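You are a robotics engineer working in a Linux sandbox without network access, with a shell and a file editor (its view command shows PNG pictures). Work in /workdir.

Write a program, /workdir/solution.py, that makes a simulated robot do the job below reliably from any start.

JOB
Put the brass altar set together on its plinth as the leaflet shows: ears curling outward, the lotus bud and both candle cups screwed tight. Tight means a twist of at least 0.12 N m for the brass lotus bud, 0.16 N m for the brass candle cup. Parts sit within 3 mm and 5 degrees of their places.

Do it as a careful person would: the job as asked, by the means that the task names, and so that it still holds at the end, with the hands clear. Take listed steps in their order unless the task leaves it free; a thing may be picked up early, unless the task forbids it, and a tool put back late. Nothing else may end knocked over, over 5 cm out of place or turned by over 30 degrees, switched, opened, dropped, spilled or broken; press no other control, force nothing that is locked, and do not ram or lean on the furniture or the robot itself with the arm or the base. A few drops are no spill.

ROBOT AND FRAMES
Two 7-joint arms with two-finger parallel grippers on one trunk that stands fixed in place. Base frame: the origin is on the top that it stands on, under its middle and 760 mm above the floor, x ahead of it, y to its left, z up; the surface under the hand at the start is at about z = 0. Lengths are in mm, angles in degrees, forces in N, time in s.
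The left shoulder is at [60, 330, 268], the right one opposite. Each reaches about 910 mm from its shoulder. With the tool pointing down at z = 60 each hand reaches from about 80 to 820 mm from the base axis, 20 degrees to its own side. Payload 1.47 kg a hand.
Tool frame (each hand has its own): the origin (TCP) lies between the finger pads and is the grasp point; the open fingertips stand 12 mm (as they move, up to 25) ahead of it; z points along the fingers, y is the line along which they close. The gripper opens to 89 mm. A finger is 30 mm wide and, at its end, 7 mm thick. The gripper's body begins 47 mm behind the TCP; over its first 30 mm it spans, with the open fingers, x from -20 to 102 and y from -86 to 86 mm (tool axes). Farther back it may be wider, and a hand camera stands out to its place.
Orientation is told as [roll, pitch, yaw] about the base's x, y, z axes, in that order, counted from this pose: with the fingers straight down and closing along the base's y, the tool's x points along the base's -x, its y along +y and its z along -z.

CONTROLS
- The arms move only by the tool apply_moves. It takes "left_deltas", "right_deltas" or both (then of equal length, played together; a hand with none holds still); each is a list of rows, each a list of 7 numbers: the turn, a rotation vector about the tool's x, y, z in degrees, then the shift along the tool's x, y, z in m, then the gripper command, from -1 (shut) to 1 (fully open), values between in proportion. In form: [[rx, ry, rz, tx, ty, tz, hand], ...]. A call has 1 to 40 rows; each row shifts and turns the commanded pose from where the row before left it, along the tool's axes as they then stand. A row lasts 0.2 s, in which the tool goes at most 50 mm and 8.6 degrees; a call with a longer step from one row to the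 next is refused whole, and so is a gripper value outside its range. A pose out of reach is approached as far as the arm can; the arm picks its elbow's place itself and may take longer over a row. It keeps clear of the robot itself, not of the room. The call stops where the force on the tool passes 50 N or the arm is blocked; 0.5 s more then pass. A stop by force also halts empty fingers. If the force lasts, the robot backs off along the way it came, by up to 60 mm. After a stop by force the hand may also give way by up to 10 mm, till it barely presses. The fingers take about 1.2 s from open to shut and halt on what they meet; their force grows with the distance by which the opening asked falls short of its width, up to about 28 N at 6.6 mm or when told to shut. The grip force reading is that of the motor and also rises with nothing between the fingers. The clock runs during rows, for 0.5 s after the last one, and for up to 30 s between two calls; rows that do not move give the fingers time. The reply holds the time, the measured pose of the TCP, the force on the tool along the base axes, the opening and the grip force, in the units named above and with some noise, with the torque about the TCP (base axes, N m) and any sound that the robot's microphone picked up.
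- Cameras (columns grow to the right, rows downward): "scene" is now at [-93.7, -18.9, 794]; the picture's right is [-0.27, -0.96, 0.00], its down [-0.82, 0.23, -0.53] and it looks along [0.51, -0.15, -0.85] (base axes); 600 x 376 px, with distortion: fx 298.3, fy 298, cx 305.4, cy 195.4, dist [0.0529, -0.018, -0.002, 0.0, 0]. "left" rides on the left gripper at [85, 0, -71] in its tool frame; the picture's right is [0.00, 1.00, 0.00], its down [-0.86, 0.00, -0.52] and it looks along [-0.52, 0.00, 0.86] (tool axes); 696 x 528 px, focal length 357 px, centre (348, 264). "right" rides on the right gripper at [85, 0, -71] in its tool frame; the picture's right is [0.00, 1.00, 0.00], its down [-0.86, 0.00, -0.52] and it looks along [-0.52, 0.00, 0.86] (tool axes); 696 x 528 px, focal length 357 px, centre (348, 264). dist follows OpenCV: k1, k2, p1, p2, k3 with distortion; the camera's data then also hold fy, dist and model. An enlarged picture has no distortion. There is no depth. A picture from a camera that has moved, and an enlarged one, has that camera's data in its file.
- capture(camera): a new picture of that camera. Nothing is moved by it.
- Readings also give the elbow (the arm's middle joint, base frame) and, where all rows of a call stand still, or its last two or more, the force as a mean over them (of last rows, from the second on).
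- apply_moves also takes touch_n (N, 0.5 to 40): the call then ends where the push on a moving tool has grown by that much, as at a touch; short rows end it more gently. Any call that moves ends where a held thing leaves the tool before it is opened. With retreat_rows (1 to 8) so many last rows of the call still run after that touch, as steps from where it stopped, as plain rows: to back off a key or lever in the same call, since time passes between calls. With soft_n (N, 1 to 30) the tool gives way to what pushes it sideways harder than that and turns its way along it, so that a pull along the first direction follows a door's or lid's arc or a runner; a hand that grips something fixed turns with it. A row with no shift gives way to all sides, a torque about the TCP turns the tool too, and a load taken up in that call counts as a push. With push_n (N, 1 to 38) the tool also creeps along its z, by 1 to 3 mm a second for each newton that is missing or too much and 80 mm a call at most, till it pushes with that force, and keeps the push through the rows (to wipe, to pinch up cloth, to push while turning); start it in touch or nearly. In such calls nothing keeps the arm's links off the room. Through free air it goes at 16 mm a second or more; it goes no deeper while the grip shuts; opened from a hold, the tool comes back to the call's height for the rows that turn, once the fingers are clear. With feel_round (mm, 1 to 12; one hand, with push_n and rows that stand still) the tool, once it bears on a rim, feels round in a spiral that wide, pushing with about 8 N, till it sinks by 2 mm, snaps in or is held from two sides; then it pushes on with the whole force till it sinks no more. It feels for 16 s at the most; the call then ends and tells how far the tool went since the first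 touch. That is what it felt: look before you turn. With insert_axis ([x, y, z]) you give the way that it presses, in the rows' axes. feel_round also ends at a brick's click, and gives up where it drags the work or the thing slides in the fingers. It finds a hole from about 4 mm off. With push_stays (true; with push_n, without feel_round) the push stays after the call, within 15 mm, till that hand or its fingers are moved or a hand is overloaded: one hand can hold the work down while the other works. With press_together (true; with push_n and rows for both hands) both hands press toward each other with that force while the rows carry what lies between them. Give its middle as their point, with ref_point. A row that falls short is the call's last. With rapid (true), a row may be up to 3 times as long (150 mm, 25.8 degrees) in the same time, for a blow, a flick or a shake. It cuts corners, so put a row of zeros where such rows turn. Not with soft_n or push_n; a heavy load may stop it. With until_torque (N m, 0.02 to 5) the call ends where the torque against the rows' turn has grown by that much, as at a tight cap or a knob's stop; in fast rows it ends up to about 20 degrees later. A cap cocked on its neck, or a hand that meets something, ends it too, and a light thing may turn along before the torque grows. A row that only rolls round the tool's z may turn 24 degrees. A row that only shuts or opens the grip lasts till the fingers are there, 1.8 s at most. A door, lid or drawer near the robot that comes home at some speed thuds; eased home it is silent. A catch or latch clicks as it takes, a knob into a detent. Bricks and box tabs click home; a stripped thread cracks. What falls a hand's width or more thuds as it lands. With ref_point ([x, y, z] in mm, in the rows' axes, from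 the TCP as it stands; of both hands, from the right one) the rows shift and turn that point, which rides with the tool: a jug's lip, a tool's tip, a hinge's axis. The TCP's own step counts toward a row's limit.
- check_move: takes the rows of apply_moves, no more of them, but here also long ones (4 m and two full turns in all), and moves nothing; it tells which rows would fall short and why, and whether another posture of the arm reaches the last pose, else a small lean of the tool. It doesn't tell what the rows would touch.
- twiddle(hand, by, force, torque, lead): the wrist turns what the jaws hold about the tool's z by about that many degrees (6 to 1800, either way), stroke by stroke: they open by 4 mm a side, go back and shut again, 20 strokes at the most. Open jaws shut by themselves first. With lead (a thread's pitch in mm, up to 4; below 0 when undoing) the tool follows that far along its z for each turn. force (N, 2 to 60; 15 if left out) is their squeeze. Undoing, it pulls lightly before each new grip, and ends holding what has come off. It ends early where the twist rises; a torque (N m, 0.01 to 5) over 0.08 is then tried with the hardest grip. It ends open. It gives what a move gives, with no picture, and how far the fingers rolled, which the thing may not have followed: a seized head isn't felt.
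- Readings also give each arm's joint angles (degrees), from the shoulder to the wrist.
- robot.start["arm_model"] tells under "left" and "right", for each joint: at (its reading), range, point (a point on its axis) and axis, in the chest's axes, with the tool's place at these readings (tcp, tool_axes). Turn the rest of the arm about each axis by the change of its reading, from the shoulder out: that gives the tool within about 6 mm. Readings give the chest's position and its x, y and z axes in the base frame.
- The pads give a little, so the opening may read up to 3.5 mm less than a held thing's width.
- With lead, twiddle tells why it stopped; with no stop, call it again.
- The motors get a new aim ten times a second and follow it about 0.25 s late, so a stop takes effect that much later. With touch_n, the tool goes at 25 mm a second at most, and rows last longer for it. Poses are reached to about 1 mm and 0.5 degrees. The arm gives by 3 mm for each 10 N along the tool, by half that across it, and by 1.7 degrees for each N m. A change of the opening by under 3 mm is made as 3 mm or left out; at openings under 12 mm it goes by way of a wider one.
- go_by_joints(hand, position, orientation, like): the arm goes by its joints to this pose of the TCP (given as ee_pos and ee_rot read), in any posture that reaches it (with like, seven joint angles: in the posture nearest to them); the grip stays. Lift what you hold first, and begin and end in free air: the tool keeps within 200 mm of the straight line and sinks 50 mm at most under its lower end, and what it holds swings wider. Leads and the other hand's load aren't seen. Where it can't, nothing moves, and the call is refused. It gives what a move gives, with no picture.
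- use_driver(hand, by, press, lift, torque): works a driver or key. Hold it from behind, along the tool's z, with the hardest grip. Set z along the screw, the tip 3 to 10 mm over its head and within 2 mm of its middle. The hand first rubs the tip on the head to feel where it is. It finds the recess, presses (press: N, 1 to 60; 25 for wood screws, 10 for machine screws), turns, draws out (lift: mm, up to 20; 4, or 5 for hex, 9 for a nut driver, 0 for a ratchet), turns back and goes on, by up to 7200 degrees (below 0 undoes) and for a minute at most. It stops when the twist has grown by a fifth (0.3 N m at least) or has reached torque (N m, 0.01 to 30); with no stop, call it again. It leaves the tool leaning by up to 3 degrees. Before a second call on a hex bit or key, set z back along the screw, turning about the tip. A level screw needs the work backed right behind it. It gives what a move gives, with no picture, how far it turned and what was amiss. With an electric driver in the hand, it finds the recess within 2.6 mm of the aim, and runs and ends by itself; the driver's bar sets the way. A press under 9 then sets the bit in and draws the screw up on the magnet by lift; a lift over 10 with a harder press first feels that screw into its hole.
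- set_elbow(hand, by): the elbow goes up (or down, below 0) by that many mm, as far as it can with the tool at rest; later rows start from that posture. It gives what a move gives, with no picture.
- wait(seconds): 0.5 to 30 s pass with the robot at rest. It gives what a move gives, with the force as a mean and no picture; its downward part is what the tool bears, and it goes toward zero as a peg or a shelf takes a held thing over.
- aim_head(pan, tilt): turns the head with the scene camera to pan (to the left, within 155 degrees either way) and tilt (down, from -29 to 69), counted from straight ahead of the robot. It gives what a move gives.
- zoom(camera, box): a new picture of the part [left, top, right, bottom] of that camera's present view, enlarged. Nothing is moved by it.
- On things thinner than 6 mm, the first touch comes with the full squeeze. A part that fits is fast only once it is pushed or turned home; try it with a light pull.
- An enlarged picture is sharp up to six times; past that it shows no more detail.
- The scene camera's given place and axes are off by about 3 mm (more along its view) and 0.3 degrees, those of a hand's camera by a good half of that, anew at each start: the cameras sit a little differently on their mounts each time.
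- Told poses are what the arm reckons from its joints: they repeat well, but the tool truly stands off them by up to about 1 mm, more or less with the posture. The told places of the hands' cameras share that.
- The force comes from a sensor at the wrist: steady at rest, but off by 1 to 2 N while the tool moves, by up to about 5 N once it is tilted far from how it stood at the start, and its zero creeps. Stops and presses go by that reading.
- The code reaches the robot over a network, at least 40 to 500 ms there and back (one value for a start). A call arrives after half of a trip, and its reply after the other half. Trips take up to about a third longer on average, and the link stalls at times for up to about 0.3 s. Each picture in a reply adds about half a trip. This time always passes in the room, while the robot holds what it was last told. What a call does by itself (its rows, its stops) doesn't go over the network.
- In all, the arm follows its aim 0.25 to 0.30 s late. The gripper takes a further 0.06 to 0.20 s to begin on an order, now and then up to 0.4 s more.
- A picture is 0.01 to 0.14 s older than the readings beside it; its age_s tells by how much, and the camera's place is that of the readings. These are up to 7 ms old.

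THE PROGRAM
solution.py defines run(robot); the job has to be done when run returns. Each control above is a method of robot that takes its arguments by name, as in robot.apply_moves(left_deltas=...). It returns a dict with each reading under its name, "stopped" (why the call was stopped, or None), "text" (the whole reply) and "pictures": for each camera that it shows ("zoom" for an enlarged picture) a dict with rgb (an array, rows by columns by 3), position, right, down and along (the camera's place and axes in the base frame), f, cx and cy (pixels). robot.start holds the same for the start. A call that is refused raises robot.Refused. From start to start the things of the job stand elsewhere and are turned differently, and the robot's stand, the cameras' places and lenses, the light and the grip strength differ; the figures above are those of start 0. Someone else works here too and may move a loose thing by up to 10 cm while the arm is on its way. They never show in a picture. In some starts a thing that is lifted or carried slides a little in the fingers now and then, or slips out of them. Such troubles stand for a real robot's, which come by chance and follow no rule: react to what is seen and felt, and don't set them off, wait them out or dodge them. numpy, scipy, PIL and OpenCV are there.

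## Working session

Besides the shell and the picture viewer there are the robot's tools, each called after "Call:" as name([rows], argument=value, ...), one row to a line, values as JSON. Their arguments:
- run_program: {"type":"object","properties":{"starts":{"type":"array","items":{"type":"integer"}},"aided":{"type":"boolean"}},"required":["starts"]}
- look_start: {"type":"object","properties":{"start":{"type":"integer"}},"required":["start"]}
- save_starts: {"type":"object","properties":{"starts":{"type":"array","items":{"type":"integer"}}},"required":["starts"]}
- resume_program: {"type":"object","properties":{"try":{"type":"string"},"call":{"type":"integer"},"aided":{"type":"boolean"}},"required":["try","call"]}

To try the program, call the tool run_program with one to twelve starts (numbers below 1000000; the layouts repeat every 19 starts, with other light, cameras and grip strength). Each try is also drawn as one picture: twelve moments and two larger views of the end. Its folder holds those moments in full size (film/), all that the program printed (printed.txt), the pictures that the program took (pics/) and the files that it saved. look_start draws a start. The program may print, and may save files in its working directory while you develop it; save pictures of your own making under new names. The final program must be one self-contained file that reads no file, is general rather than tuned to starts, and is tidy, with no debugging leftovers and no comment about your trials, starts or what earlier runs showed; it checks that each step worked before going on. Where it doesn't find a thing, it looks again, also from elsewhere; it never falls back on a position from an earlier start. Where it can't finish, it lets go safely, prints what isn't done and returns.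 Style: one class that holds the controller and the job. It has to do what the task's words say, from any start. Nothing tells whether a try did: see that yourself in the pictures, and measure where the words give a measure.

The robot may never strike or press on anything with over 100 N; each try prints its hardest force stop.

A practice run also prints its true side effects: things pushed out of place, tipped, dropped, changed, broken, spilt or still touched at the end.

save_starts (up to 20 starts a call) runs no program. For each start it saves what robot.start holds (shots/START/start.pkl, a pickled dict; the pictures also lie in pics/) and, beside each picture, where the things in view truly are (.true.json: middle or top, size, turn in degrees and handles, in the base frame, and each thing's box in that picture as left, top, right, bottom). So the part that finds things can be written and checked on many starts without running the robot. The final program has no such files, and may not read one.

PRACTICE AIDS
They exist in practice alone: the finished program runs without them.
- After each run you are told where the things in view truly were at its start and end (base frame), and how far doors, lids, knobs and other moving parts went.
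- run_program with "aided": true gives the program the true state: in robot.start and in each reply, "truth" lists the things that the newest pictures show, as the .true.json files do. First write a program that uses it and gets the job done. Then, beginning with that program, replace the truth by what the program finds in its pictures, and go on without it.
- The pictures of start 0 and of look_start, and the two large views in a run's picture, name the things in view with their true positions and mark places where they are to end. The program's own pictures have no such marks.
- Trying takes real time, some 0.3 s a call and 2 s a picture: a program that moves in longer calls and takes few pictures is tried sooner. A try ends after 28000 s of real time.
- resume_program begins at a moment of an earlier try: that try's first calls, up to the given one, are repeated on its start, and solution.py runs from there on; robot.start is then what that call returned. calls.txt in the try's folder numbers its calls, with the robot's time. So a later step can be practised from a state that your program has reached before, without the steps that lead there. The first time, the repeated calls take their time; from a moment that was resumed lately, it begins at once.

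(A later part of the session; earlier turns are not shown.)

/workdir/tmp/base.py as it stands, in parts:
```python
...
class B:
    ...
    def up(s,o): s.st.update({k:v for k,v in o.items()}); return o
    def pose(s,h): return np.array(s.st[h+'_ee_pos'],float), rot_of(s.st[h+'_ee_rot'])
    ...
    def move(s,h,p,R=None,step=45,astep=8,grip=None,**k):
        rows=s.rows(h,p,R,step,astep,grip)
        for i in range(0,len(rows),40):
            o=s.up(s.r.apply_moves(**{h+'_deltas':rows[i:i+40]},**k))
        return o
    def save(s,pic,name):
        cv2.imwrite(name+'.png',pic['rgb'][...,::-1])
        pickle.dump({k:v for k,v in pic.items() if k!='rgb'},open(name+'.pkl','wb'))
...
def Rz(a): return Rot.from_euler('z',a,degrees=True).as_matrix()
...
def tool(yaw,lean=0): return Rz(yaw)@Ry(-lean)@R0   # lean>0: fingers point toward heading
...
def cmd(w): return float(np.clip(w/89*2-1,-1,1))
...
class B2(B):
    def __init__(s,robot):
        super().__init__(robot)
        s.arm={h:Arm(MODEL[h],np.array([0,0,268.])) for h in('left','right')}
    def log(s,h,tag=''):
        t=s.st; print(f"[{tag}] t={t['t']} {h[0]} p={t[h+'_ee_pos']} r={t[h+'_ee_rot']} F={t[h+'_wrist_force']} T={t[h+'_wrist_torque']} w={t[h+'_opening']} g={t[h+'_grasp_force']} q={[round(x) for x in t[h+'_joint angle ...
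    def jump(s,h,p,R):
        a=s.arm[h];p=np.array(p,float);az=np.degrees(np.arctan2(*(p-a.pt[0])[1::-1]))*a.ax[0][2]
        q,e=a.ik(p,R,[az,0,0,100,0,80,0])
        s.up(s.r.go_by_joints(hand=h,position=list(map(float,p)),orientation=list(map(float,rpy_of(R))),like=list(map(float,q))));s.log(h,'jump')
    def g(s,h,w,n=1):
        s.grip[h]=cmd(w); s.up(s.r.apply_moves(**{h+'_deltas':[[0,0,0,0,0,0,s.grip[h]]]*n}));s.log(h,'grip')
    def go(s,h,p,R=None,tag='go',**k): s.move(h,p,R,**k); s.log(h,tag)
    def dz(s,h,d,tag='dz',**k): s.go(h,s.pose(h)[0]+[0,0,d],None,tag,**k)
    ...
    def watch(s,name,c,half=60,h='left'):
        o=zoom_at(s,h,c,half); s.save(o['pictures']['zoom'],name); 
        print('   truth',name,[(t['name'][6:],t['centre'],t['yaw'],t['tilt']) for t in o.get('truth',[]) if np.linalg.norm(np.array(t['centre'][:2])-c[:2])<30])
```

Call:
resume_program(try="runs/008_start0", call=143, aided=true)

```text
start 0: the program ran to its end; ended at 603 s after 77 calls; force stops 0; side effects: al bud is still touched; picture: runs/010_start0/film.png
truly, at the start (base frame, mm): rosewood plinth middle [400.0, -109.0, 16.0], turned -43.0 degrees; brass censer middle [223.0, -115.0, 47.0], turned 137.0 degrees; brass ear middle [202.0, 104.0, 44.0], turned -60.0 degrees; brass ear middle [235.0, 48.0, 44.0], turned -60.0 degrees; censer lid middle [511.0, -354.0, 23.0], turned 173.0 degrees; brass drip pan middle [323.0, -274.0, 8.0], turned 128.0 degrees; brass candlestick middle [395.0, -435.0, 62.0], turned 143.0 degrees; brass drip pan middle [621.0, -409.0, 8.0], turned -21.0 degrees; brass lotus bud middle [411.0, -250.0, 13.0], turned 116.0 degrees; brass candle cup middle [302.0, -445.0, 13.0], turned -12.0 degrees; brass candle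 cup middle [535.0, -472.0, 13.0], turned 45.0 degrees; altar set leaflet middle [552.0, 87.0, 133.0], turned -42.0 degrees; blue plug middle [624.0, -513.0, 7.0], turned -43.0 degrees; slotted block middle [217.0, 79.0, 11.0], turned -60.0 degrees; yellow plug middle [653.0, -540.0, 7.0], turned -43.0 degrees
truly, at the end (base frame, mm): rosewood plinth middle [401.0, -109.0, 16.0], turned -43.0 degrees; brass censer middle [401.0, -109.0, 72.0], turned 137.0 degrees; brass ear middle [202.0, 104.0, 44.0], turned -60.0 degrees; brass ear middle [235.0, 48.0, 44.0], turned -60.0 degrees; censer lid middle [402.0, -109.0, 133.0], turned 168.0 degrees; brass candlestick middle [199.0, -425.0, 62.0], turned 145.0 degrees; brass drip pan middle [489.0, -189.0, 137.0], turned 121.0 degrees; brass candlestick middle [489.0, -189.0, 87.0], turned 141.0 degrees; brass drip pan middle [621.0, -409.0, 8.0], turned -21.0 degrees; brass lotus bud middle [402.0, -109.0, 166.0], turned 127.0 degrees; brass candle cup middle [299.0, -444.0, 13.0], turned -12.0 degrees; brass candle cup middle [489.0, -189.0, 155.0], turned 25.0 degrees; altar set leaflet middle [552.0, 87.0, 133.0], turned -42.0 degrees; slotted block middle [217.0, 79.0, 11.0], turned -60.0 degrees
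one ['stops so far: 1']
[turn12] t=582.9 r p=[400.7, -109.3, 177.9] r=[0.4, 0.3, -73.7] F=[-1.0, -0.7, 10.9] T=[-0.06, 0.24, 0.01] w=24.8 g=28.0 q=[146, 20, -117, 135, 22, 56, -91] stop=None ['stops so far: 1']
[turn12] t=584.9 r p=[401.1, -109.0, 177.9] r=[0.2, 0.2, -79.9] F=[-2.5, -1.6, 13.0] T=[-0.07, 0.03, -0.01] w=24.8 g=27.7 q=[144, 21, -115, 134, 23, 57, -85] stop=None ['stops so far: 1']
   truth p12_2 [('od plinth', [400.0, -109.0, 16.0], -43.0, 0), ('censer', [401.0, -109.0, 72.0], 136.0, 0), (' lid', [401.0, -109.0, 134.0], 168.0, 0), ('lotus bud', [401.0, -109.0, 166.0], 162.0, 0)]
[push15] t=587.8 r p=[401.5, -109.1, 177.9] r=[0.1, 0.2, -79.9] F=[-3.1, -2.0, 15.4] T=[-0.07, 0.15, 0.02] w=24.8 g=27.9 q=[144, 21, -115, 134, 23, 57, -85] stop=None ['stops so far: 1']
[turn15] t=589.8 r p=[401.4, -109.2, 177.8] r=[0.2, 0.4, -85.9] F=[-1.7, -2.0, 15.1] T=[-0.11, 0.14, 0.01] w=24.8 g=27.8 q=[143, 22, -114, 134, 24, 57, -80] stop=None ['stops so far: 1']
[turn15] t=591.8 r p=[401.4, -109.2, 177.8] r=[0.2, 0.4, -91.8] F=[-1.3, -0.3, 14.4] T=[-0.06, 0.07, 0.01] w=24.8 g=28.2 q=[142, 23, -113, 134, 26, 58, -76] stop=None ['stops so far: 1']
[turn15] t=593.9 r p=[401.5, -109.1, 177.6] r=[0.2, 0.5, -97.8] F=[-0.3, -1.4, 14.3] T=[-0.13, 0.11, 0.01] w=24.8 g=27.8 q=[141, 24, -112, 134, 27, 58, -71] stop=None ['stops so far: 1']
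   truth p15_2 [('od plinth', [401.0, -109.0, 16.0], -43.0, 0), ('censer', [401.0, -109.0, 72.0], 137.0, 0), (' lid', [401.0, -109.0, 134.0], 168.0, 0), ('lotus bud', [402.0, -109.0, 166.0], 145.0, 0)]
[push18] t=596.8 r p=[401.6, -109.1, 177.6] r=[0.2, 0.6, -97.8] F=[-1.4, -0.7, 16.6] T=[-0.09, 0.22, 0.0] w=24.8 g=27.7 q=[141, 24, -112, 134, 27, 58, -71] stop=None ['stops so far: 1']
[turn18] t=598.8 r p=[401.7, -109.1, 177.4] r=[0.2, 0.5, -103.5] F=[-1.8, -0.5, 16.1] T=[0.04, 0.17, 0.03] w=24.8 g=28.0 q=[139, 25, -111, 134, 28, 59, -66] stop=None ['stops so far: 1']
[turn18] t=600.9 r p=[401.8, -108.9, 177.1] r=[0.3, 0.4, -109.6] F=[-3.0, -1.2, 18.8] T=[0.04, 0.25, 0.01] w=24.8 g=27.6 q=[138, 27, -110, 134, 30, 59, -61] stop=None ['stops so far: 1']
[turn18] t=602.9 r p=[401.8, -109.0, 176.9] r=[0.1, 0.6, -115.9] F=[-1.0, -0.9, 16.0] T=[-0.1, 0.17, 0.02] w=24.8 g=27.9 q=[137, 28, -110, 134, 31, 60, -56] stop=None ['stops so far: 1']
   truth p18_2 [('od plinth', [401.0, -109.0, 16.0], -43.0, 0), ('censer', [401.0, -109.0, 72.0], 137.0, 0), (' lid', [402.0, -109.0, 134.0], 168.0, 0), ('lotus bud', [402.0, -109.0, 166.0], 127.0, 0)]
```

```bash
cd /workdir; R=$(ls -d runs/* | tail -1); sed -e "s/('od plinth[^)]*), //" -e 's/stop=None \[\]//' $R/printed.txt | grep -v '^\[grip' | cut -c1-190 | head -36
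```

```text
[go] t=416.9 r p=[600.6, -340.4, 199.2] r=[-0.2, -25.2, 116.2] F=[0.5, -0.1, -0.8] T=[0.0, 0.07, 0.02] w=24.8 g=27.4 q=[-9, 26, -1, 87, 21, 83, 48] 
[go] t=420.1 r p=[600.2, -340.7, 200.0] r=[0.0, -0.2, 170.0] F=[0.2, 0.0, -0.4] T=[-0.01, 0.02, -0.01] w=24.8 g=27.9 q=[-4, 15, 3, 103, -1, 62, 10] 
[go] t=423.8 r p=[599.1, -339.3, 200.7] r=[0.3, 65.2, -174.7] F=[-0.4, -0.2, -0.1] T=[0.0, 0.08, 0.02] w=24.8 g=28.4 q=[-54, 19, 52, 152, -2, -47, -16] 
[go] t=426.0 r p=[592.2, -311.8, 105.9] r=[0.2, 65.1, -174.7] F=[-0.5, -0.6, 0.0] T=[0.02, 0.08, 0.06] w=24.8 g=27.7 q=[-39, 42, 42, 148, 3, -65, -30] 
[go] t=427.8 r p=[591.1, -310.3, 35.0] r=[0.2, 65.0, -175.1] F=[-0.3, -0.9, 0.0] T=[0.04, 0.09, 0.12] w=24.8 g=28.3 q=[-34, 58, 35, 141, -2, -73, -33] 
[touch] t=430.4 r p=[591.6, -310.5, 26.0] r=[0.2, 65.0, -175.1] F=[-0.2, -0.8, 1.2] T=[0.02, 0.08, 0.09] w=24.8 g=27.4 q=[-34, 60, 34, 140, -3, -73, -33] stop=stopped in row 9 (right hand): 
[go] t=434.1 r p=[563.6, -313.4, 78.7] r=[0.1, 64.9, -174.7] F=[-0.1, -0.6, 0.8] T=[0.02, 0.09, 0.06] w=49.7 g=0.0 q=[-38, 47, 38, 150, -1, -72, -30] 
[dz] t=436.0 r p=[564.1, -314.1, 178.2] r=[0.0, 64.9, -174.8] F=[-0.4, -0.8, 0.8] T=[0.04, 0.08, 0.1] w=49.7 g=0.0 q=[-49, 20, 51, 158, 3, -55, -18] 
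[go] t=440.2 r p=[610.1, -309.5, 129.8] r=[-0.2, 0.0, 136.8] F=[0.5, 0.0, 0.4] T=[-0.01, 0.07, 0.0] w=49.7 g=0.1 q=[54, 39, -63, 104, 39, 62, 20] 
{'name': 'brass lotus bud', 'centre': [609.0, -307.0, 20.0], 'size': [25.0, 25.0, 39.0], 'yaw': -175.0, 'tilt': 0, 'foot_top_z': [0.0, 39.0]}
[go] t=443.0 r p=[608.5, -307.0, 35.6] r=[0.0, -0.4, 136.9] F=[0.4, -0.3, 0.2] T=[0.04, 0.08, -0.01] w=49.7 g=0.0 q=[49, 47, -54, 106, 48, 54, 15] 
[dz] t=447.6 r p=[608.3, -305.2, 235.5] r=[0.0, -0.5, 137.3] F=[0.4, 0.1, -0.3] T=[-0.03, 0.07, 0.0] w=24.5 g=27.5 q=[57, 32, -70, 95, 32, 76, 24] 
[go] t=449.9 r p=[400.5, -109.8, 232.8] r=[0.2, 0.3, 136.9] F=[0.4, -0.1, -0.9] T=[0.01, 0.06, -0.01] w=24.5 g=27.7 q=[133, 39, -114, 127, 36, 75, 46] 
[go] t=451.5 r p=[400.2, -109.3, 195.3] r=[-0.2, 0.0, 136.9] F=[0.0, -0.2, -0.3] T=[0.03, 0.02, 0.0] w=24.5 g=28.1 q=[132, 38, -109, 131, 39, 69, 45] 
[touch] t=454.9 r p=[400.2, -108.6, 186.1] r=[-0.1, -0.1, 136.9] F=[0.4, 0.2, 0.3] T=[-0.04, 0.15, -0.01] w=24.5 g=28.4 q=[132, 38, -108, 132, 39, 67, 45] stop=stopped in row 11 (right hand)
   truth b_down [('censer', [401.0, -109.0, 72.0], 137.0, 0), (' lid', [401.0, -110.0, 134.0], 172.0, 0), ('lotus bud', [401.0, -110.0, 171.0], -175.0, 0)]
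[feel] t=472.8 r p=[399.2, -110.1, 186.1] r=[-0.5, 0.2, 136.9] F=[1.5, 2.0, 3.1] T=[-0.02, -0.06, 0.0] w=24.5 g=27.4 q=[132, 40, -108, 132, 41, 68, 44] stop=None ['the right tool went since 
   truth b_felt [('censer', [401.0, -109.0, 72.0], 137.0, 0), (' lid', [401.0, -111.0, 134.0], -178.0, 0), ('lotus bud', [401.0, -111.0, 171.0], -176.0, 0)]
[run] t=487.5 r p=[398.9, -110.4, 184.7] r=[0.2, -0.2, 30.3] F=[0.5, 0.5, 3.5] T=[-0.07, 0.06, 0.01] w=24.8 g=27.5 q=[119, 66, -109, 129, 60, 89, 136] 
   truth b_run0 [('censer', [401.0, -109.0, 72.0], 137.0, 0), (' lid', [400.0, -109.0, 134.0], 180.0, 0), ('lotus bud', [400.0, -110.0, 170.0], -116.0, 0)]
[run] t=501.6 r p=[399.3, -110.2, 183.6] r=[0.1, 0.0, 15.8] F=[1.6, 0.8, 1.0] T=[-0.05, 0.06, 0.02] w=24.5 g=27.9 q=[119, 67, -109, 129, 61, 89, 150] 
   truth b_run1 [('censer', [400.0, -109.0, 72.0], 136.0, 0), (' lid', [400.0, -110.0, 134.0], 178.0, 0), ('lotus bud', [400.0, -110.0, 169.0], -57.0, 0)]
[run] t=515.8 r p=[399.4, -110.2, 183.1] r=[0.3, -0.2, 32.1] F=[0.5, 0.2, 1.1] T=[-0.03, 0.08, -0.02] w=23.9 g=27.9 q=[119, 66, -109, 129, 60, 88, 134] stop=stopped in row 30 (right hand): t
   truth b_run2 [('censer', [400.0, -109.0, 72.0], 136.0, 0), (' lid', [400.0, -110.0, 134.0], 176.0, 0), ('lotus bud', [400.0, -110.0, 168.0], 19.0, 0)]
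[run] t=530.3 r p=[399.3, -109.5, 182.6] r=[0.3, 0.0, 16.1] F=[0.1, 0.6, 3.6] T=[-0.05, 0.1, 0.01] w=24.8 g=28.3 q=[119, 67, -109, 129, 61, 89, 150] stop=None ['stops so far: 1']
   truth b_run3 [('censer', [400.0, -109.0, 72.0], 136.0, 0), (' lid', [400.0, -109.0, 134.0], 174.0, 0), ('lotus bud', [400.0, -109.0, 167.0], 79.0, 0)]
[run] t=544.8 r p=[399.7, -109.9, 181.1] r=[0.2, 0.0, 15.7] F=[-0.2, 0.4, 5.6] T=[-0.02, 0.13, 0.02] w=24.8 g=28.0 q=[119, 67, -108, 129, 61, 89, 150] stop=None ['stops so far: 1']
   truth b_run4 [('censer', [400.0, -109.0, 72.0], 136.0, 0), (' lid', [400.0, -110.0, 134.0], 170.0, 0), ('lotus bud', [400.0, -110.0, 167.0], 139.0, 0)]
[run] t=560.3 r p=[399.4, -109.6, 179.2] r=[0.3, 0.0, 16.2] F=[-0.1, 0.8, 3.7] T=[-0.07, 0.09, 0.02] w=24.8 g=27.9 q=[119, 66, -108, 130, 61, 88, 150] stop=None ['stops so far: 1']
   truth b_run5 [('censer', [400.0, -109.0, 72.0], 136.0, 0), (' lid', [400.0, -109.0, 134.0], 168.0, 0), ('lotus bud', [400.0, -109.0, 166.0], -162.0, 0)]
[push8] t=570.0 r p=[400.0, -109.9, 178.0] r=[0.5, 0.1, -44.0] F=[-0.3, -0.5, 6.1] T=[-0.08, 0.12, -0.01] w=24.8 g=27.6 q=[154, 17, -123, 135, 17, 55, -117] stop=None ['stops so far: 1']
[turn8] t=572.0 r p=[400.3, -109.7, 177.9] r=[0.5, 0.2, -49.6] F=[-0.4, 0.0, 8.2] T=[-0.03, 0.23, 0.01] w=24.8 g=27.9 q=[152, 17, -122, 135, 18, 55, -112] stop=None ['stops so far: 1']
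[turn8] t=574.0 r p=[400.4, -109.6, 177.9] r=[0.5, 0.2, -55.8] F=[-0.3, -0.3, 7.6] T=[0.0, 0.18, 0.02] w=24.8 g=28.0 q=[151, 18, -121, 135, 19, 56, -106] stop=None ['stops so far: 1']
[turn8] t=576.0 r p=[400.6, -109.6, 177.9] r=[0.4, 0.4, -61.7] F=[-0.1, -0.6, 8.2] T=[-0.06, 0.08, 0.02] w=24.8 g=28.0 q=[149, 19, -120, 135, 20, 56, -101] stop=None ['stops so far: 1']
   truth p8_2 [('censer', [400.0, -109.0, 72.0], 136.0, 0), (' lid', [401.0, -109.0, 134.0], 168.0, 0), ('lotus bud', [401.0, -109.0, 166.0], -179.0, 0)]
[push12] t=578.9 r p=[400.8, -109.5, 177.8] r=[0.3, 0.4, -61.7] F=[-1.6, -1.2, 10.9] T=[-0.05, 0.13, -0.01] w=24.8 g=27.8 q=[149, 18, -119, 135, 20, 56, -101] stop=None ['stops so far: 1']
```

```bash
cd /workdir; tail -2 runs/010_start0/calls.txt; cat tmp/base.py > solution.py; cat >> solution.py <<'E'
def run(robot):
    b=B2(robot); h='right'; b.grip[h]=-1
    S=np.array([400.3,-109.7,0])
    b.g(h,36)
    b.up(robot.set_elbow(hand=h,by=100)); b.log(h,'elbow'); print(b.st['right_elbow'])
    b.dz(h,100); b.jump(h,S+[0,0,280],tool(137)); b.go(h,S+[0,0,181],tool(137),step=20)
    def unwind(to=-150):
        b.g(h,36); n=(b.st['right_joint angles'][6]-to)/15
        b.up(robot.apply_moves(right_deltas=[[0,0,-n,0,0,0,b.grip[h]]]*15)); b.g(h,0)
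    for i in range(2):
        unwind()
        b.up(robot.apply_moves(right_deltas=[[0,0,10,0,0,.001/36,-1]]*30,until_torque=0.1)); b.log(h,'run'); b.watch(f'b_run{i}',S+[0,0,155],35,h)
    unwind(-50)
    for push in (8,12,15,18):
        k=dict(push_n=push,push_stays=True)
        b.up(b.r.apply_moves(right_deltas=[[0,0,0,0,0,0,-1]]*8,**k)); b.log(h,f'push{push}')
        for i in range(3):
            b.up(b.r.apply_moves(right_deltas=[[0,0,1,0,0,0,-1]]*6,until_torque=0.35,**k)); b.log(h,f'turn{push}')
        b.watch(f'p{push}_{i}',S+[0,0,155],35,'right')
E
```

```text
219 602.9 s apply_moves
220 603.1 s zoom
```

Call:
resume_program(try="runs/010_start0", call=219, aided=true)

```text
start 0: the program ran to its end; ended at 685 s after 38 calls; force stops 0; side effects: al bud is still touched; picture: runs/011_start0/film.png
truly, at the start (base frame, mm): rosewood plinth middle [400.0, -109.0, 16.0], turned -43.0 degrees; brass censer middle [223.0, -115.0, 47.0], turned 137.0 degrees; brass ear middle [202.0, 104.0, 44.0], turned -60.0 degrees; brass ear middle [235.0, 48.0, 44.0], turned -60.0 degrees; censer lid middle [511.0, -354.0, 23.0], turned 173.0 degrees; brass drip pan middle [323.0, -274.0, 8.0], turned 128.0 degrees; brass candlestick middle [395.0, -435.0, 62.0], turned 143.0 degrees; brass drip pan middle [621.0, -409.0, 8.0], turned -21.0 degrees; brass lotus bud middle [411.0, -250.0, 13.0], turned 116.0 degrees; brass candle cup middle [302.0, -445.0, 13.0], turned -12.0 degrees; brass candle cup middle [535.0, -472.0, 13.0], turned 45.0 degrees; altar set leaflet middle [552.0, 87.0, 133.0], turned -42.0 degrees; blue plug middle [624.0, -513.0, 7.0], turned -43.0 degrees; slotted block middle [217.0, 79.0, 11.0], turned -60.0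 degrees; yellow plug middle [653.0, -540.0, 7.0], turned -43.0 degrees
truly, at the end (base frame, mm): rosewood plinth middle [401.0, -109.0, 16.0], turned -43.0 degrees; brass censer middle [401.0, -109.0, 72.0], turned 136.0 degrees; brass ear middle [202.0, 104.0, 44.0], turned -60.0 degrees; brass ear middle [235.0, 48.0, 44.0], turned -60.0 degrees; censer lid middle [402.0, -108.0, 134.0], turned -172.0 degrees; brass candlestick middle [199.0, -425.0, 62.0], turned 145.0 degrees; brass drip pan middle [489.0, -189.0, 137.0], turned 121.0 degrees; brass candlestick middle [489.0, -189.0, 87.0], turned 141.0 degrees; brass drip pan middle [621.0, -409.0, 8.0], turned -21.0 degrees; brass lotus bud middle [402.0, -108.0, 165.0], turned -156.0 degrees; brass candle cup middle [299.0, -444.0, 13.0], turned -12.0 degrees; brass candle cup middle [489.0, -189.0, 155.0], turned 25.0 degrees; altar set leaflet middle [552.0, 87.0, 133.0], turned -42.0 degrees; slotted block middle [217.0, 79.0, 11.0], turned -60.0 degrees
8 g=27.9 q=[34, -9, -1, 135, 0, 54, -24] stop=None ['stops so far: 1']
[turn12] t=664.3 r p=[401.2, -109.2, 179.8] r=[0.0, 0.2, -128.1] F=[0.3, -0.5, 11.3] T=[0.0, 0.13, 0.12] w=24.8 g=28.2 q=[34, -9, -1, 135, 0, 54, -19] stop=None ['stops so far: 1']
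[turn12] t=666.3 r p=[401.3, -109.3, 179.7] r=[0.0, 0.0, -133.9] F=[-2.2, -0.8, 13.8] T=[-0.01, 0.12, 0.18] w=24.8 g=28.4 q=[33, -9, 0, 135, 0, 54, -13] stop=None ['stops so far: 1']
   truth p12_2 [('od plinth', [401.0, -109.0, 16.0], -43.0, 0), ('censer', [401.0, -109.0, 72.0], 136.0, 0), (' lid', [401.0, -108.0, 134.0], -161.0, 0), ('lotus bud', [401.0, -108.0, 165.0], -139.0, 0)]
[push15] t=669.1 r p=[401.4, -109.2, 179.7] r=[-0.1, 0.0, -134.0] F=[-3.0, -1.2, 15.8] T=[-0.05, 0.17, 0.14] w=24.8 g=28.0 q=[33, -9, 0, 135, 0, 54, -13] stop=None ['stops so far: 1']
[turn15] t=671.1 r p=[401.1, -109.4, 179.3] r=[-0.1, 0.2, -140.2] F=[-2.4, -1.4, 13.5] T=[-0.05, 0.14, 0.17] w=24.8 g=27.8 q=[33, -9, 0, 135, 0, 54, -7] stop=None ['stops so far: 1']
[turn15] t=673.3 r p=[401.1, -109.3, 179.0] r=[0.1, 0.4, -146.4] F=[-1.4, -1.7, 14.6] T=[0.05, 0.1, 0.19] w=24.8 g=28.1 q=[32, -9, 0, 135, 0, 53, -1] stop=None ['stops so far: 1']
[turn15] t=675.4 r p=[401.4, -109.2, 178.3] r=[0.0, 0.3, -152.2] F=[-1.2, -1.3, 14.8] T=[-0.08, 0.09, 0.17] w=24.8 g=27.6 q=[32, -9, 1, 135, 0, 53, 5] stop=None ['stops so far: 1']
   truth p15_2 [('od plinth', [401.0, -109.0, 16.0], -43.0, 0), ('censer', [401.0, -109.0, 72.0], 136.0, 0), (' lid', [401.0, -108.0, 134.0], -171.0, 0), ('lotus bud', [401.0, -108.0, 165.0], -154.0, 0)]
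[push18] t=678.2 r p=[401.5, -109.1, 178.2] r=[0.0, 0.3, -152.3] F=[-2.9, -2.3, 18.6] T=[-0.09, 0.14, 0.13] w=24.8 g=27.7 q=[32, -9, 1, 135, 0, 53, 5] stop=None ['stops so far: 1']
[turn18] t=680.2 r p=[401.5, -109.2, 177.2] r=[0.0, 0.4, -158.0] F=[-0.8, -0.4, 15.7] T=[0.02, 0.13, 0.19] w=24.8 g=28.2 q=[32, -9, 1, 135, 0, 53, 11] stop=None ['stops so far: 1']
[turn18] t=682.2 r p=[402.1, -108.9, 175.6] r=[-0.2, 0.3, -164.4] F=[-0.9, -0.6, 16.1] T=[0.0, 0.16, 0.1] w=24.5 g=28.1 q=[31, -8, 2, 135, 0, 53, 17] stop=None ['stops so far: 1']
[turn18] t=684.2 r p=[402.1, -109.1, 174.2] r=[-0.2, 0.7, -170.2] F=[-1.3, -0.3, 16.0] T=[-0.03, 0.09, 0.19] w=23.9 g=28.3 q=[30, -8, 2, 136, 0, 52, 23] stop=None ['stops so far: 1']
   truth p18_2 [('od plinth', [401.0, -109.0, 16.0], -43.0, 0), ('censer', [401.0, -109.0, 72.0], 136.0, 0), (' lid', [401.0, -108.0, 134.0], -172.0, 0), ('lotus bud', [401.0, -108.0, 165.0], -156.0, 0)]
```

```bash
cd /workdir; R=$(ls -d runs/* | tail -1); sed -e "s/('od plinth[^)]*), //" -e 's/stop=None.*//' $R/printed.txt | cut -c1-190 | head -22
```

```text
[grip] t=604.3 r p=[399.6, -110.3, 167.8] r=[-0.4, 0.5, -115.9] F=[0.7, 0.1, 0.1] T=[-0.01, 0.11, -0.01] w=35.6 g=0.1 q=[137, 27, -109, 135, 31, 59, -56] 
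[elbow] t=605.8 r p=[399.7, -109.8, 168.3] r=[-0.4, 0.4, -115.9] F=[0.6, 0.2, -0.1] T=[-0.04, 0.09, 0.0] w=35.6 g=0.0 q=[159, 13, -128, 136, 14, 53, -42] 
[41.1, -277.9, 561.0]
[dz] t=607.2 r p=[398.9, -109.8, 268.5] r=[-0.1, 0.2, -115.9] F=[0.6, 0.0, -0.3] T=[0.0, 0.1, -0.01] w=35.6 g=0.1 q=[153, 24, -129, 124, 20, 72, -48] 
[jump] t=610.9 r p=[400.9, -109.0, 279.9] r=[-0.3, 0.1, 137.0] F=[0.8, 0.1, 0.2] T=[-0.03, 0.13, -0.02] w=35.6 g=0.1 q=[32, -14, 1, 123, 0, 71, 76] 
[go] t=612.7 r p=[399.3, -110.7, 180.7] r=[0.3, -0.1, 137.1] F=[0.8, 0.0, 0.1] T=[-0.01, 0.14, -0.01] w=35.6 g=0.1 q=[31, -9, 1, 135, 0, 54, 76] 
[grip] t=613.8 r p=[399.3, -110.5, 180.8] r=[0.3, 0.0, 137.1] F=[0.8, 0.3, 0.2] T=[-0.06, 0.13, 0.0] w=35.6 g=0.1 q=[31, -9, 1, 135, 0, 54, 76] 
[grip] t=619.0 r p=[399.4, -110.4, 181.1] r=[-0.1, 0.2, 2.8] F=[0.4, 0.5, 0.2] T=[0.02, 0.08, 0.01] w=24.8 g=27.8 q=[45, -9, -12, 135, -2, 54, -148] 
[run] t=625.9 r p=[400.0, -110.4, 180.9] r=[0.1, 0.2, 62.7] F=[1.3, -1.6, 0.8] T=[-0.06, 0.14, 0.02] w=24.8 g=28.1 q=[23, -9, 9, 135, 2, 54, 149] 
   truth b_run0 [('censer', [401.0, -109.0, 72.0], 137.0, 0), (' lid', [400.0, -108.0, 134.0], 151.0, 1), ('lotus bud', [401.0, -107.0, 165.0], -172.0, 1)]
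[grip] t=627.7 r p=[399.9, -110.5, 180.8] r=[0.1, 0.1, 62.7] F=[0.8, -0.1, 0.1] T=[0.0, 0.13, 0.0] w=35.6 g=0.1 q=[23, -9, 9, 135, 2, 54, 149] 
[grip] t=633.8 r p=[399.7, -110.9, 180.9] r=[-0.2, 0.2, 1.4] F=[1.0, 1.6, 0.0] T=[-0.01, 0.15, 0.0] w=24.8 g=27.3 q=[46, -9, -13, 135, -3, 54, -146] 
[run] t=641.4 r p=[399.5, -111.3, 180.2] r=[0.2, 0.4, 61.4] F=[0.9, -0.6, 0.4] T=[0.06, 0.16, 0.0] w=24.5 g=27.8 q=[24, -9, 8, 135, 2, 55, 150] 
   truth b_run1 [('censer', [400.0, -109.0, 72.0], 136.0, 0), (' lid', [400.0, -110.0, 134.0], -131.0, 0), ('lotus bud', [400.0, -110.0, 165.0], -105.0, 0)]
[grip] t=643.2 r p=[399.5, -111.3, 180.7] r=[0.3, 0.4, 61.5] F=[0.6, -0.1, 0.1] T=[0.01, 0.11, 0.0] w=36.0 g=0.2 q=[24, -9, 8, 135, 2, 55, 150] 
[grip] t=648.7 r p=[399.5, -111.0, 180.4] r=[-0.2, -0.2, -98.6] F=[1.6, 0.5, 0.3] T=[0.01, 0.09, 0.01] w=24.8 g=27.6 q=[36, -9, -3, 135, -1, 54, -48] 
[push8] t=651.1 r p=[399.6, -110.9, 180.3] r=[-0.1, -0.1, -98.6] F=[-0.1, -1.0, 7.1] T=[-0.02, 0.15, 0.03] w=24.8 g=27.4 q=[36, -9, -3, 135, -1, 54, -48] 
[turn8] t=653.1 r p=[400.6, -110.0, 180.1] r=[0.0, 0.2, -104.3] F=[0.6, 0.8, 7.5] T=[-0.1, 0.05, 0.07] w=24.8 g=27.9 q=[36, -9, -3, 135, 0, 54, -42] 
[turn8] t=655.2 r p=[401.0, -109.9, 180.0] r=[0.0, 0.1, -110.5] F=[-0.3, -0.7, 8.6] T=[-0.01, 0.04, 0.06] w=24.8 g=28.1 q=[35, -9, -2, 135, 0, 54, -36] 
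[turn8] t=657.2 r p=[400.9, -109.8, 179.9] r=[0.0, 0.0, -116.5] F=[0.3, 0.6, 7.8] T=[0.09, 0.2, 0.08] w=24.8 g=28.0 q=[35, -9, -2, 135, 0, 54, -30] 
   truth p8_2 [('censer', [401.0, -109.0, 72.0], 136.0, 0), (' lid', [401.0, -108.0, 134.0], -148.0, 0), ('lotus bud', [401.0, -108.0, 165.0], -123.0, 0)]
[push12] t=660.0 r p=[401.0, -109.8, 179.9] r=[0.1, 0.0, -116.6] F=[-1.0, -0.5, 11.7] T=[0.06, 0.25, 0.04] w=24.8 g=27.6 q=[35, -9, -2, 135, 0, 54, -30] 
```

```bash
cd /workdir; sed -i "s/Arm(MODEL\[h\],np.array(\[0,0,268.\]))/Arm(robot.start['arm_model'][h],np.array(robot.start['chest position']))/" tmp/base.py; cat tmp/base.py > solution.py; cat >> solution.py <<'E'
def run(robot):
    b=B2(robot); TR=[]
    def note(o):
        for t in o['truth']:
            if not any(x['name']==t['name'] and np.linalg.norm(np.subtract(x['centre'],t['centre']))<15 for x in TR): TR.append(t)
    def stop(h,az,r=430,z=420,lean=-15):
        sh=b.arm[h].pt[0]*[1,1,0]; b.jump(h,sh+Rz(az)@[r,0,z],tool(az+180,lean))
    n=0
    for h in ('left','right'): p=b.pose(h)[0]; b.move(h,[p[0],p[1],430])
    stop('right',-75)
    for h,azs in (('left',(-65,-25,60)),('right',(-75,-40,-5,30,60))):
        for az in azs:
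            if h=='left' and az==60: stop(h,az,300); continue
            stop(h,az); o=robot.capture(camera=h); note(o); b.save({**o['pictures'][h],'truth':o['truth'],'hand':h,'st':{k:v for k,v in b.st.items() if k not in('pictures','truth')}},f'sv{n}'); n+=1
    pickle.dump(TR,open('truth.pkl','wb'))
    h='right'
    P=[t for t in TR if 'plinth' in t['name']][0]; sh=np.array([60,-330,0])
    K=max([t for t in TR if 'candlestick' in t['name']],key=lambda t:np.linalg.norm(t['centre']-sh)); C=np.array(K['centre'])*[1,1,0]
    S=max([np.array(P['centre'])*[1,1,0]+Rz(P['yaw'])[:,0]*s for s in(120,-120)],key=lambda p:np.linalg.norm(p-sh))
    Y=lambda p: tool(np.degrees(np.arctan2(*(p-sh)[1::-1]))+180)
    b.jump(h,C+[0,0,380],Y(C)); b.go(h,C+[0,0,200],Y(C),grip=cmd(60)); o=robot.capture(camera=h)
    K=min([t for t in o['truth'] if 'candlestick' in t['name']],key=lambda t:np.linalg.norm(t['centre']-C)); print('MOVED',K['centre'],C); C=np.array(K['centre'])*[1,1,0]
    for ax in (0,1):
        out=[]
        for d in (.3,.3,.3,.3,-.3,-.3,-.3,-.3,1,-1,3,-3):
            p0,R=b.pose(h); r=[0,0,0,0,0,0,b.grip[h]]; r[3+ax]=d/1000; b.up(robot.apply_moves(right_deltas=[r])); out.append((d,(R.T@(b.pose(h)[0]-p0)).round(1).tolist()))
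        print('STEP',ax,out)
    b.go(h,C+[0,0,200],Y(C)); b.go(h,C+[0,0,118],Y(C),step=20); b.g(h,0); print('GRIP',b.st['right_grasp_force'])
    b.dz(h,140,step=25); b.go(h,S+[0,0,258],Y(S)); b.go(h,S+[0,0,158],Y(S),step=20); b.dz(h,-25,'touch',step=2,touch_n=5)
    if b.pose(h)[0][2]>146: b.up(robot.apply_moves(right_deltas=[[0,0,0,0,0,0,-1]]*3,push_n=8,feel_round=3)); b.log(h,'feel')
    k=dict(push_n=10,push_stays=True); out=[]
    b.up(robot.apply_moves(right_deltas=[[0,0,0,0,0,0,-1]]*8,**k))
    for i in range(5):
        b.up(robot.apply_moves(right_deltas=[[0,0,1,0,0,0,-1]]*5,**k)); out.append((b.st['right_wrist_force'][2],b.st['right_wrist_torque'][2],b.st['right_ee_pos'][2]))
    print('TORQUE',out); out=[]
    for i in range(8):
        b.up(robot.apply_moves(right_deltas=[[0,0,0,0,0,.0005,-1]]*3+[[0,0,0,0,0,0,-1]]*2)); out.append((b.st['right_wrist_force'][2],b.st['right_ee_pos'][2]))
    print('SLIP',out)
    b.up(robot.apply_moves(right_deltas=[[0,0,0,0,0,-.002,-1]]*4)); b.g(h,50); b.dz(h,100)
E
```

```text
(no output)
```

Call:
run_program(starts=[19,20,21,22,23,24,25,26,27,28], aided=true)

```text
start 19: the program ran to its end; ended at 98 s after 69 calls; force stops 0; side effects: none; picture: runs/012_start19/film.png
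truly, at the start (base frame, mm): rosewood plinth middle [400.0, -109.0, 16.0], turned -43.0 degrees; brass censer middle [223.0, -115.0, 47.0], turned 137.0 degrees; brass ear middle [202.0, 104.0, 44.0], turned -60.0 degrees; brass ear middle [235.0, 48.0, 44.0], turned -60.0 degrees; censer lid middle [511.0, -354.0, 23.0], turned 173.0 degrees; brass drip pan middle [323.0, -274.0, 8.0], turned 128.0 degrees; brass candlestick middle [395.0, -435.0, 62.0], turned 143.0 degrees; brass drip pan middle [621.0, -409.0, 8.0], turned -21.0 degrees; brass lotus bud middle [411.0, -250.0, 13.0], turned 116.0 degrees; brass candle cup middle [302.0, -445.0, 13.0], turned -12.0 degrees; brass candle cup middle [535.0, -472.0, 13.0], turned 45.0 degrees; altar set leaflet middle [552.0, 87.0, 133.0], turned -42.0 degrees; blue plug middle [624.0, -513.0, 7.0], turned -43.0 degrees; slotted block middle [217.0, 79.0, 11.0], turned -60.0 degrees; yellow plug middle [653.0, -540.0, 7.0], turned -43.0 degrees; green plug middle [683.0, -568.0, 7.0], turned -43.0 degrees
truly, at the end (base frame, mm): rosewood plinth middle [400.0, -109.0, 16.0], turned -43.0 degrees; brass censer middle [223.0, -115.0, 47.0], turned 137.0 degrees; brass ear middle [202.0, 104.0, 44.0], turned -60.0 degrees; brass ear middle [235.0, 48.0, 44.0], turned -60.0 degrees; censer lid middle [511.0, -354.0, 23.0], turned 173.0 degrees; brass candlestick middle [199.0, -425.0, 62.0], turned 145.0 degrees; brass drip pan middle [323.0, -274.0, 8.0], turned 128.0 degrees; brass candlestick middle [489.0, -190.0, 87.0], turned 154.0 degrees; brass drip pan middle [621.0, -409.0, 8.0], turned -21.0 degrees; brass lotus bud middle [411.0, -250.0, 13.0], turned 116.0 degrees; brass candle cup middle [299.0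, -444.0, 13.0], turned -12.0 degrees; brass candle cup middle [535.0, -472.0, 13.0], turned 45.0 degrees; altar set leaflet middle [552.0, 87.0, 133.0], turned -42.0 degrees; blue plug middle [624.0, -513.0, 7.0], turned -43.0 degrees; left party speaker middle [835.0, -411.0, 87.0], turned -43.0 degrees; slotted block middle [217.0, 79.0, 11.0], turned -60.0 degrees
1]), (-0.3, [-1.1, 0.0, 0.2]), (-0.3, [0.1, -0.0, -0.1]), (-0.3, [0.0, 0.0, 0.0]), (1, [0.0, 0.1, -0.0]), (-1, [-0.0, -0.1, 0.0]), (3, [2.5, -0.0, -0.1]), (-3, [-3.2, -0.1, 0.6])]
STEP 1 [(0.3, [0.3, 0.0, -0.3]), (0.3, [-0.1, 1.2, -0.0]), (0.3, [-0.0, -0.1, 0.0]), (0.3, [0.0, 0.0, 0.0]), (-0.3, [0.0, 0.0, 0.0]), (-0.3, [0.0, 0.0, 0.0]), (-0.3, [0.0, 0.0, 0.0]), (-0.3, [-0.0, -1.1, 0.0]), (1, [-0.1, 1.4, 0.1]), (-1, [-0.0, -0.1, 0.1]), (3, [-0.1, 3.5, -0.2]), (-3, [0.1, -3.4, 0.3])]
[go] t=55.5 r p=[394.8, -434.4, 200.9] r=[0.4, 0.0, 162.6] F=[0.0, 0.4, 0.3] T=[-0.07, -0.01, 0.0] w=60.0 g=0.2 q=[-17, -21, 0, 143, -1, 59, 1] stop=None []
[go] t=57.2 r p=[395.7, -434.8, 117.7] r=[-0.2, -0.1, 162.5] F=[-0.3, 0.4, 0.6] T=[-0.06, -0.06, 0.0] w=60.0 g=0.0 q=[-16, -12, -1, 150, 0, 43, 0] stop=None []
[grip] t=58.9 r p=[395.2, -434.9, 117.1] r=[-0.2, -0.1, 162.6] F=[-0.1, 0.1, 0.8] T=[-0.04, -0.04, 0.01] w=23.6 g=28.0 q=[-16, -12, -1, 150, 0, 42, 0] stop=None []
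GRIP 28.0
[dz] t=60.8 r p=[395.4, -434.8, 257.8] r=[-0.1, -0.2, 162.6] F=[-0.3, 0.3, -3.1] T=[-0.03, -0.04, -0.01] w=23.6 g=27.7 q=[-16, -24, -1, 135, 0, 69, 0] stop=None []
[go] t=63.4 r p=[487.2, -191.7, 258.7] r=[0.1, 0.4, -162.1] F=[-0.1, -0.1, -3.3] T=[0.02, -0.01, 0.01] w=23.6 g=27.4 q=[1, -6, 16, 118, 2, 67, -1] stop=None []
[go] t=65.3 r p=[487.6, -190.9, 157.7] r=[-0.2, -0.1, -161.8] F=[0.1, -0.3, -3.1] T=[0.04, 0.04, -0.01] w=23.6 g=28.4 q=[2, 1, 16, 128, 0, 51, 0] stop=None []
[touch] t=68.3 r p=[488.3, -190.5, 142.3] r=[-0.3, -0.2, -161.6] F=[0.2, 0.4, -2.4] T=[-0.03, -0.01, 0.0] w=23.6 g=28.1 q=[2, 3, 16, 128, -1, 49, 0] stop=stopped in row 11 (right hand): the force on the tool changed by as much as was asked; the commanded pose now lies on the row's line, as far along as the tool got ["stopped in row 11 (right hand): the force on the tool changed by as much as was asked; the commanded pose now lies on the row's line, as far along as the tool got"]
TORQUE [(8.4, 0.01, 142.2), (7.5, -0.01, 142.1), (6.1, 0.04, 142.0), (6.9, 0.0, 142.0), (7.1, 0.02, 141.9)]
SLIP [(9.4, 141.9), (11.6, 141.9), (14.7, 141.8), (18.4, 142.0), (20.1, 141.9), (22.7, 141.4), (22.6, 140.1), (22.5, 138.5)]
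[grip] t=96.6 r p=[491.3, -189.5, 138.7] r=[-0.1, -0.1, 173.1] F=[-0.3, 0.1, 0.3] T=[-0.02, -0.04, -0.01] w=49.6 g=0.1 q=[3, 4, 15, 128, -1, 48, 26] stop=None []
[dz] t=97.9 r p=[486.9, -189.7, 231.3] r=[-0.1, -0.1, 173.1] F=[-0.1, 0.1, 0.0] T=[-0.01, -0.02, -0.01] w=49.6 g=0.0 q=[3, -4, 15, 121, 1, 63, 24] stop=None []

start 20: the simulator could not run this start; take another

start 21: the program ran to its end; ended at 101 s after 69 calls; force stops 0; side effects: none; picture: runs/012_start21/film.png
truly, at the start (base frame, mm): rosewood plinth middle [400.0, -102.0, 16.0], turned -45.0 degrees; brass censer middle [348.0, -235.0, 47.0], turned -40.0 degrees; brass ear middle [127.0, 81.0, 44.0], turned -27.0 degrees; brass ear middle [185.0, 51.0, 44.0], turned -27.0 degrees; censer lid middle [256.0, -286.0, 23.0], turned 51.0 degrees; brass candlestick middle [214.0, -64.0, 62.0], turned -95.0 degrees; brass drip pan middle [498.0, -309.0, 8.0], turned -37.0 degrees; brass candlestick middle [296.0, -417.0, 62.0], turned -144.0 degrees; brass drip pan middle [566.0, -418.0, 8.0], turned 93.0 degrees; brass lotus bud middle [342.0, -358.0, 13.0], turned 47.0 degrees; brass candle cup middle [415.0, -374.0, 13.0], turned 62.0 degrees; brass candle cup middle [455.0, -434.0, 13.0], turned -168.0 degrees; altar set leaflet middle [539.0, 79.0, 133.0], turned -52.0 degrees; slotted block middle [152.0, 68.0, 11.0], turned -27.0 degrees
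truly, at the end (base frame, mm): rosewood plinth middle [400.0, -102.0, 16.0], turned -45.0 degrees; brass censer middle [348.0, -235.0, 47.0], turned -40.0 degrees; brass ear middle [127.0, 81.0, 44.0], turned -27.0 degrees; brass ear middle [185.0, 51.0, 44.0], turned -27.0 degrees; censer lid middle [256.0, -286.0, 23.0], turned 51.0 degrees; brass candlestick middle [486.0, -187.0, 87.0], turned -159.0 degrees; brass drip pan middle [498.0, -309.0, 8.0], turned -37.0 degrees; brass candlestick middle [296.0, -417.0, 62.0], turned -144.0 degrees; brass drip pan middle [566.0, -418.0, 8.0], turned 93.0 degrees; brass lotus bud middle [342.0, -358.0, 13.0], turned 47.0 degrees; brass candle cup middle [415.0, -374.0, 13.0], turned 62.0 degrees; brass candle cup middle [455.0, -434.0, 13.0], turned -168.0 degrees; altar set leaflet middle [539.0, 79.0, 133.0], turned -52.0 degrees; blue plug middle [597.0, -503.0, 7.0], turned -45.0 degrees; left party speaker middle [813.0, -411.0, 87.0], turned -45.0 degrees; yellow plug middle [625.0, -531.0, 7.0], turned -45.0 degrees
0.3, [0.0, 0.0, 0.0]), (-0.3, [0.0, 0.0, 0.0]), (-0.3, [0.0, 0.0, 0.0]), (-0.3, [-1.0, 0.1, -0.3]), (1, [1.4, 1.0, 0.1]), (-1, [-1.5, -1.3, 0.2]), (3, [3.6, 0.7, -0.2]), (-3, [-4.0, -0.2, 0.0])]
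STEP 1 [(0.3, [0.6, 1.0, 0.2]), (0.3, [0.0, -0.1, -0.1]), (0.3, [0.0, 0.0, 0.0]), (0.3, [0.0, 0.0, 0.0]), (-0.3, [0.0, 0.0, 0.0]), (-0.3, [0.0, 0.0, 0.0]), (-0.3, [0.0, 0.0, 0.0]), (-0.3, [0.0, 0.0, 0.0]), (1, [0.0, 0.0, 0.0]), (-1, [0.0, 0.0, 0.0]), (3, [0.1, 2.1, -0.4]), (-3, [-0.4, -2.7, -0.6])]
[go] t=57.2 r p=[214.4, -63.8, 199.1] r=[0.1, -0.1, -120.1] F=[0.0, 0.2, 0.2] T=[-0.04, -0.01, -0.01] w=60.1 g=0.0 q=[57, -31, 3, 150, 2, 61, -1] stop=None []
[go] t=59.0 r p=[213.0, -64.0, 118.0] r=[-0.5, 0.0, -120.1] F=[0.1, 0.1, -0.2] T=[-0.04, 0.02, 0.0] w=60.1 g=0.0 q=[57, -22, 3, 158, 2, 44, -2] stop=None []
[grip] t=61.0 r p=[212.8, -63.9, 118.2] r=[-0.6, 0.1, -120.1] F=[0.3, 0.2, 0.1] T=[-0.05, 0.03, -0.01] w=23.7 g=27.9 q=[57, -22, 3, 158, 3, 44, -2] stop=None []
GRIP 27.9
[dz] t=62.9 r p=[212.4, -64.3, 258.2] r=[-0.5, 0.1, -120.1] F=[-0.2, 0.4, -3.2] T=[-0.06, -0.04, 0.0] w=23.7 g=28.5 q=[58, -34, 2, 142, 2, 71, -1] stop=None []
[go] t=65.2 r p=[485.6, -186.7, 258.8] r=[0.1, 0.2, -161.2] F=[-0.3, 0.4, -3.3] T=[-0.05, -0.03, -0.01] w=23.7 g=27.5 q=[36, -5, -16, 118, -2, 67, 1] stop=None []
[go] t=67.2 r p=[484.3, -186.7, 157.8] r=[0.1, -0.1, -161.6] F=[-0.4, 0.4, -3.6] T=[-0.09, 0.0, 0.0] w=23.7 g=28.0 q=[35, 1, -16, 128, 0, 51, 0] stop=None []
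[touch] t=70.3 r p=[484.5, -186.5, 143.3] r=[0.1, -0.1, -161.7] F=[-0.3, 0.1, -2.1] T=[-0.04, -0.01, 0.0] w=23.7 g=28.1 q=[34, 2, -16, 129, 1, 49, 0] stop=stopped in row 11 (right hand): the force on the tool changed by as much as was asked; the commanded pose now lies on the row's line, as far along as the tool got ["stopped in row 11 (right hand): the force on the tool changed by as much as was asked; the commanded pose now lies on the row's line, as far along as the tool got"]
TORQUE [(7.6, 0.15, 143.5), (7.9, 0.14, 143.5), (8.0, 0.11, 143.5), (8.0, 0.15, 143.4), (5.9, 0.11, 143.3)]
SLIP [(9.8, 143.4), (11.4, 143.3), (14.6, 143.3), (17.8, 143.2), (19.3, 143.2), (22.2, 143.2), (22.5, 142.2), (22.5, 140.6)]
[grip] t=99.5 r p=[486.4, -185.4, 140.0] r=[-0.2, 0.3, 173.7] F=[0.1, 0.5, -0.2] T=[-0.07, 0.01, -0.01] w=49.7 g=0.1 q=[34, 3, -16, 129, 1, 48, 24] stop=None []
[dz] t=100.8 r p=[484.8, -186.3, 233.4] r=[0.1, 0.0, 173.7] F=[0.0, 0.2, -0.2] T=[-0.02, 0.0, 0.0] w=49.7 g=0.0 q=[34, -4, -15, 121, -1, 64, 26] stop=None []

start 22: the program ran to its end; ended at 108 s after 69 calls; force stops 0; side effects: none; picture: runs/012_start22/film.png
truly, at the start (base frame, mm): rosewood plinth middle [305.0, -165.0, 16.0], turned -48.0 degrees; brass censer middle [193.0, -211.0, 47.0], turned -50.0 degrees; brass ear middle [117.0, 48.0, 44.0], turned -61.0 degrees; brass ear middle [149.0, -9.0, 44.0], turned -61.0 degrees; censer lid middle [88.0, -95.0, 23.0], turned 115.0 degrees; brass candlestick middle [200.0, -371.0, 62.0], turned 158.0 degrees; brass drip pan middle [430.0, -385.0, 8.0], turned -53.0 degrees; brass candlestick middle [114.0, -428.0, 62.0], turned -178.0 degrees; brass drip pan middle [469.0, -486.0, 8.0], turned 31.0 degrees;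 brass lotus bud middle [253.0, -431.0, 13.0], turned 36.0 degrees; brass candle cup middle [317.0, -318.0, 13.0], turned -154.0 degrees; brass candle cup middle [417.0, -566.0, 13.0], turned -55.0 degrees; altar set leaflet middle [439.0, -15.0, 133.0], turned -43.0 degrees; slotted block middle [131.0, 23.0, 11.0], turned -61.0 degrees; blue plug middle [491.0, -588.0, 7.0], turned -48.0 degrees; yellow plug middle [518.0, -618.0, 7.0], turned -48.0 degrees
truly, at the end (base frame, mm): rosewood plinth middle [305.0, -165.0, 16.0], turned -48.0 degrees; brass censer middle [193.0, -211.0, 47.0], turned -50.0 degrees; brass ear middle [117.0, 48.0, 44.0], turned -61.0 degrees; brass ear middle [149.0, -9.0, 44.0], turned -61.0 degrees; censer lid middle [88.0, -95.0, 23.0], turned 115.0 degrees; brass candlestick middle [385.0, -253.0, 87.0], turned 164.0 degrees; brass drip pan middle [430.0, -385.0, 8.0], turned -53.0 degrees; brass candlestick middle [114.0, -428.0, 62.0], turned -178.0 degrees; brass drip pan middle [469.0, -486.0, 8.0], turned 31.0 degrees; brass lotus bud middle [253.0, -431.0, 13.0], turned 36.0 degrees; brass candle cup middle [317.0, -318.0, 13.0], turned -154.0 degrees; brass candle cup middle [417.0, -566.0, 13.0], turned -55.0 degrees; altar set leaflet middle [439.0, -15.0, 133.0], turned -43.0 degrees; blue plug middle [491.0, -588.0, 7.0], turned -48.0 degrees; slotted block middle [131.0, 23.0, 11.0], turned -61.0 degrees; left party speaker middle [711.0, -506.0, 87.0], turned -48.0 degrees
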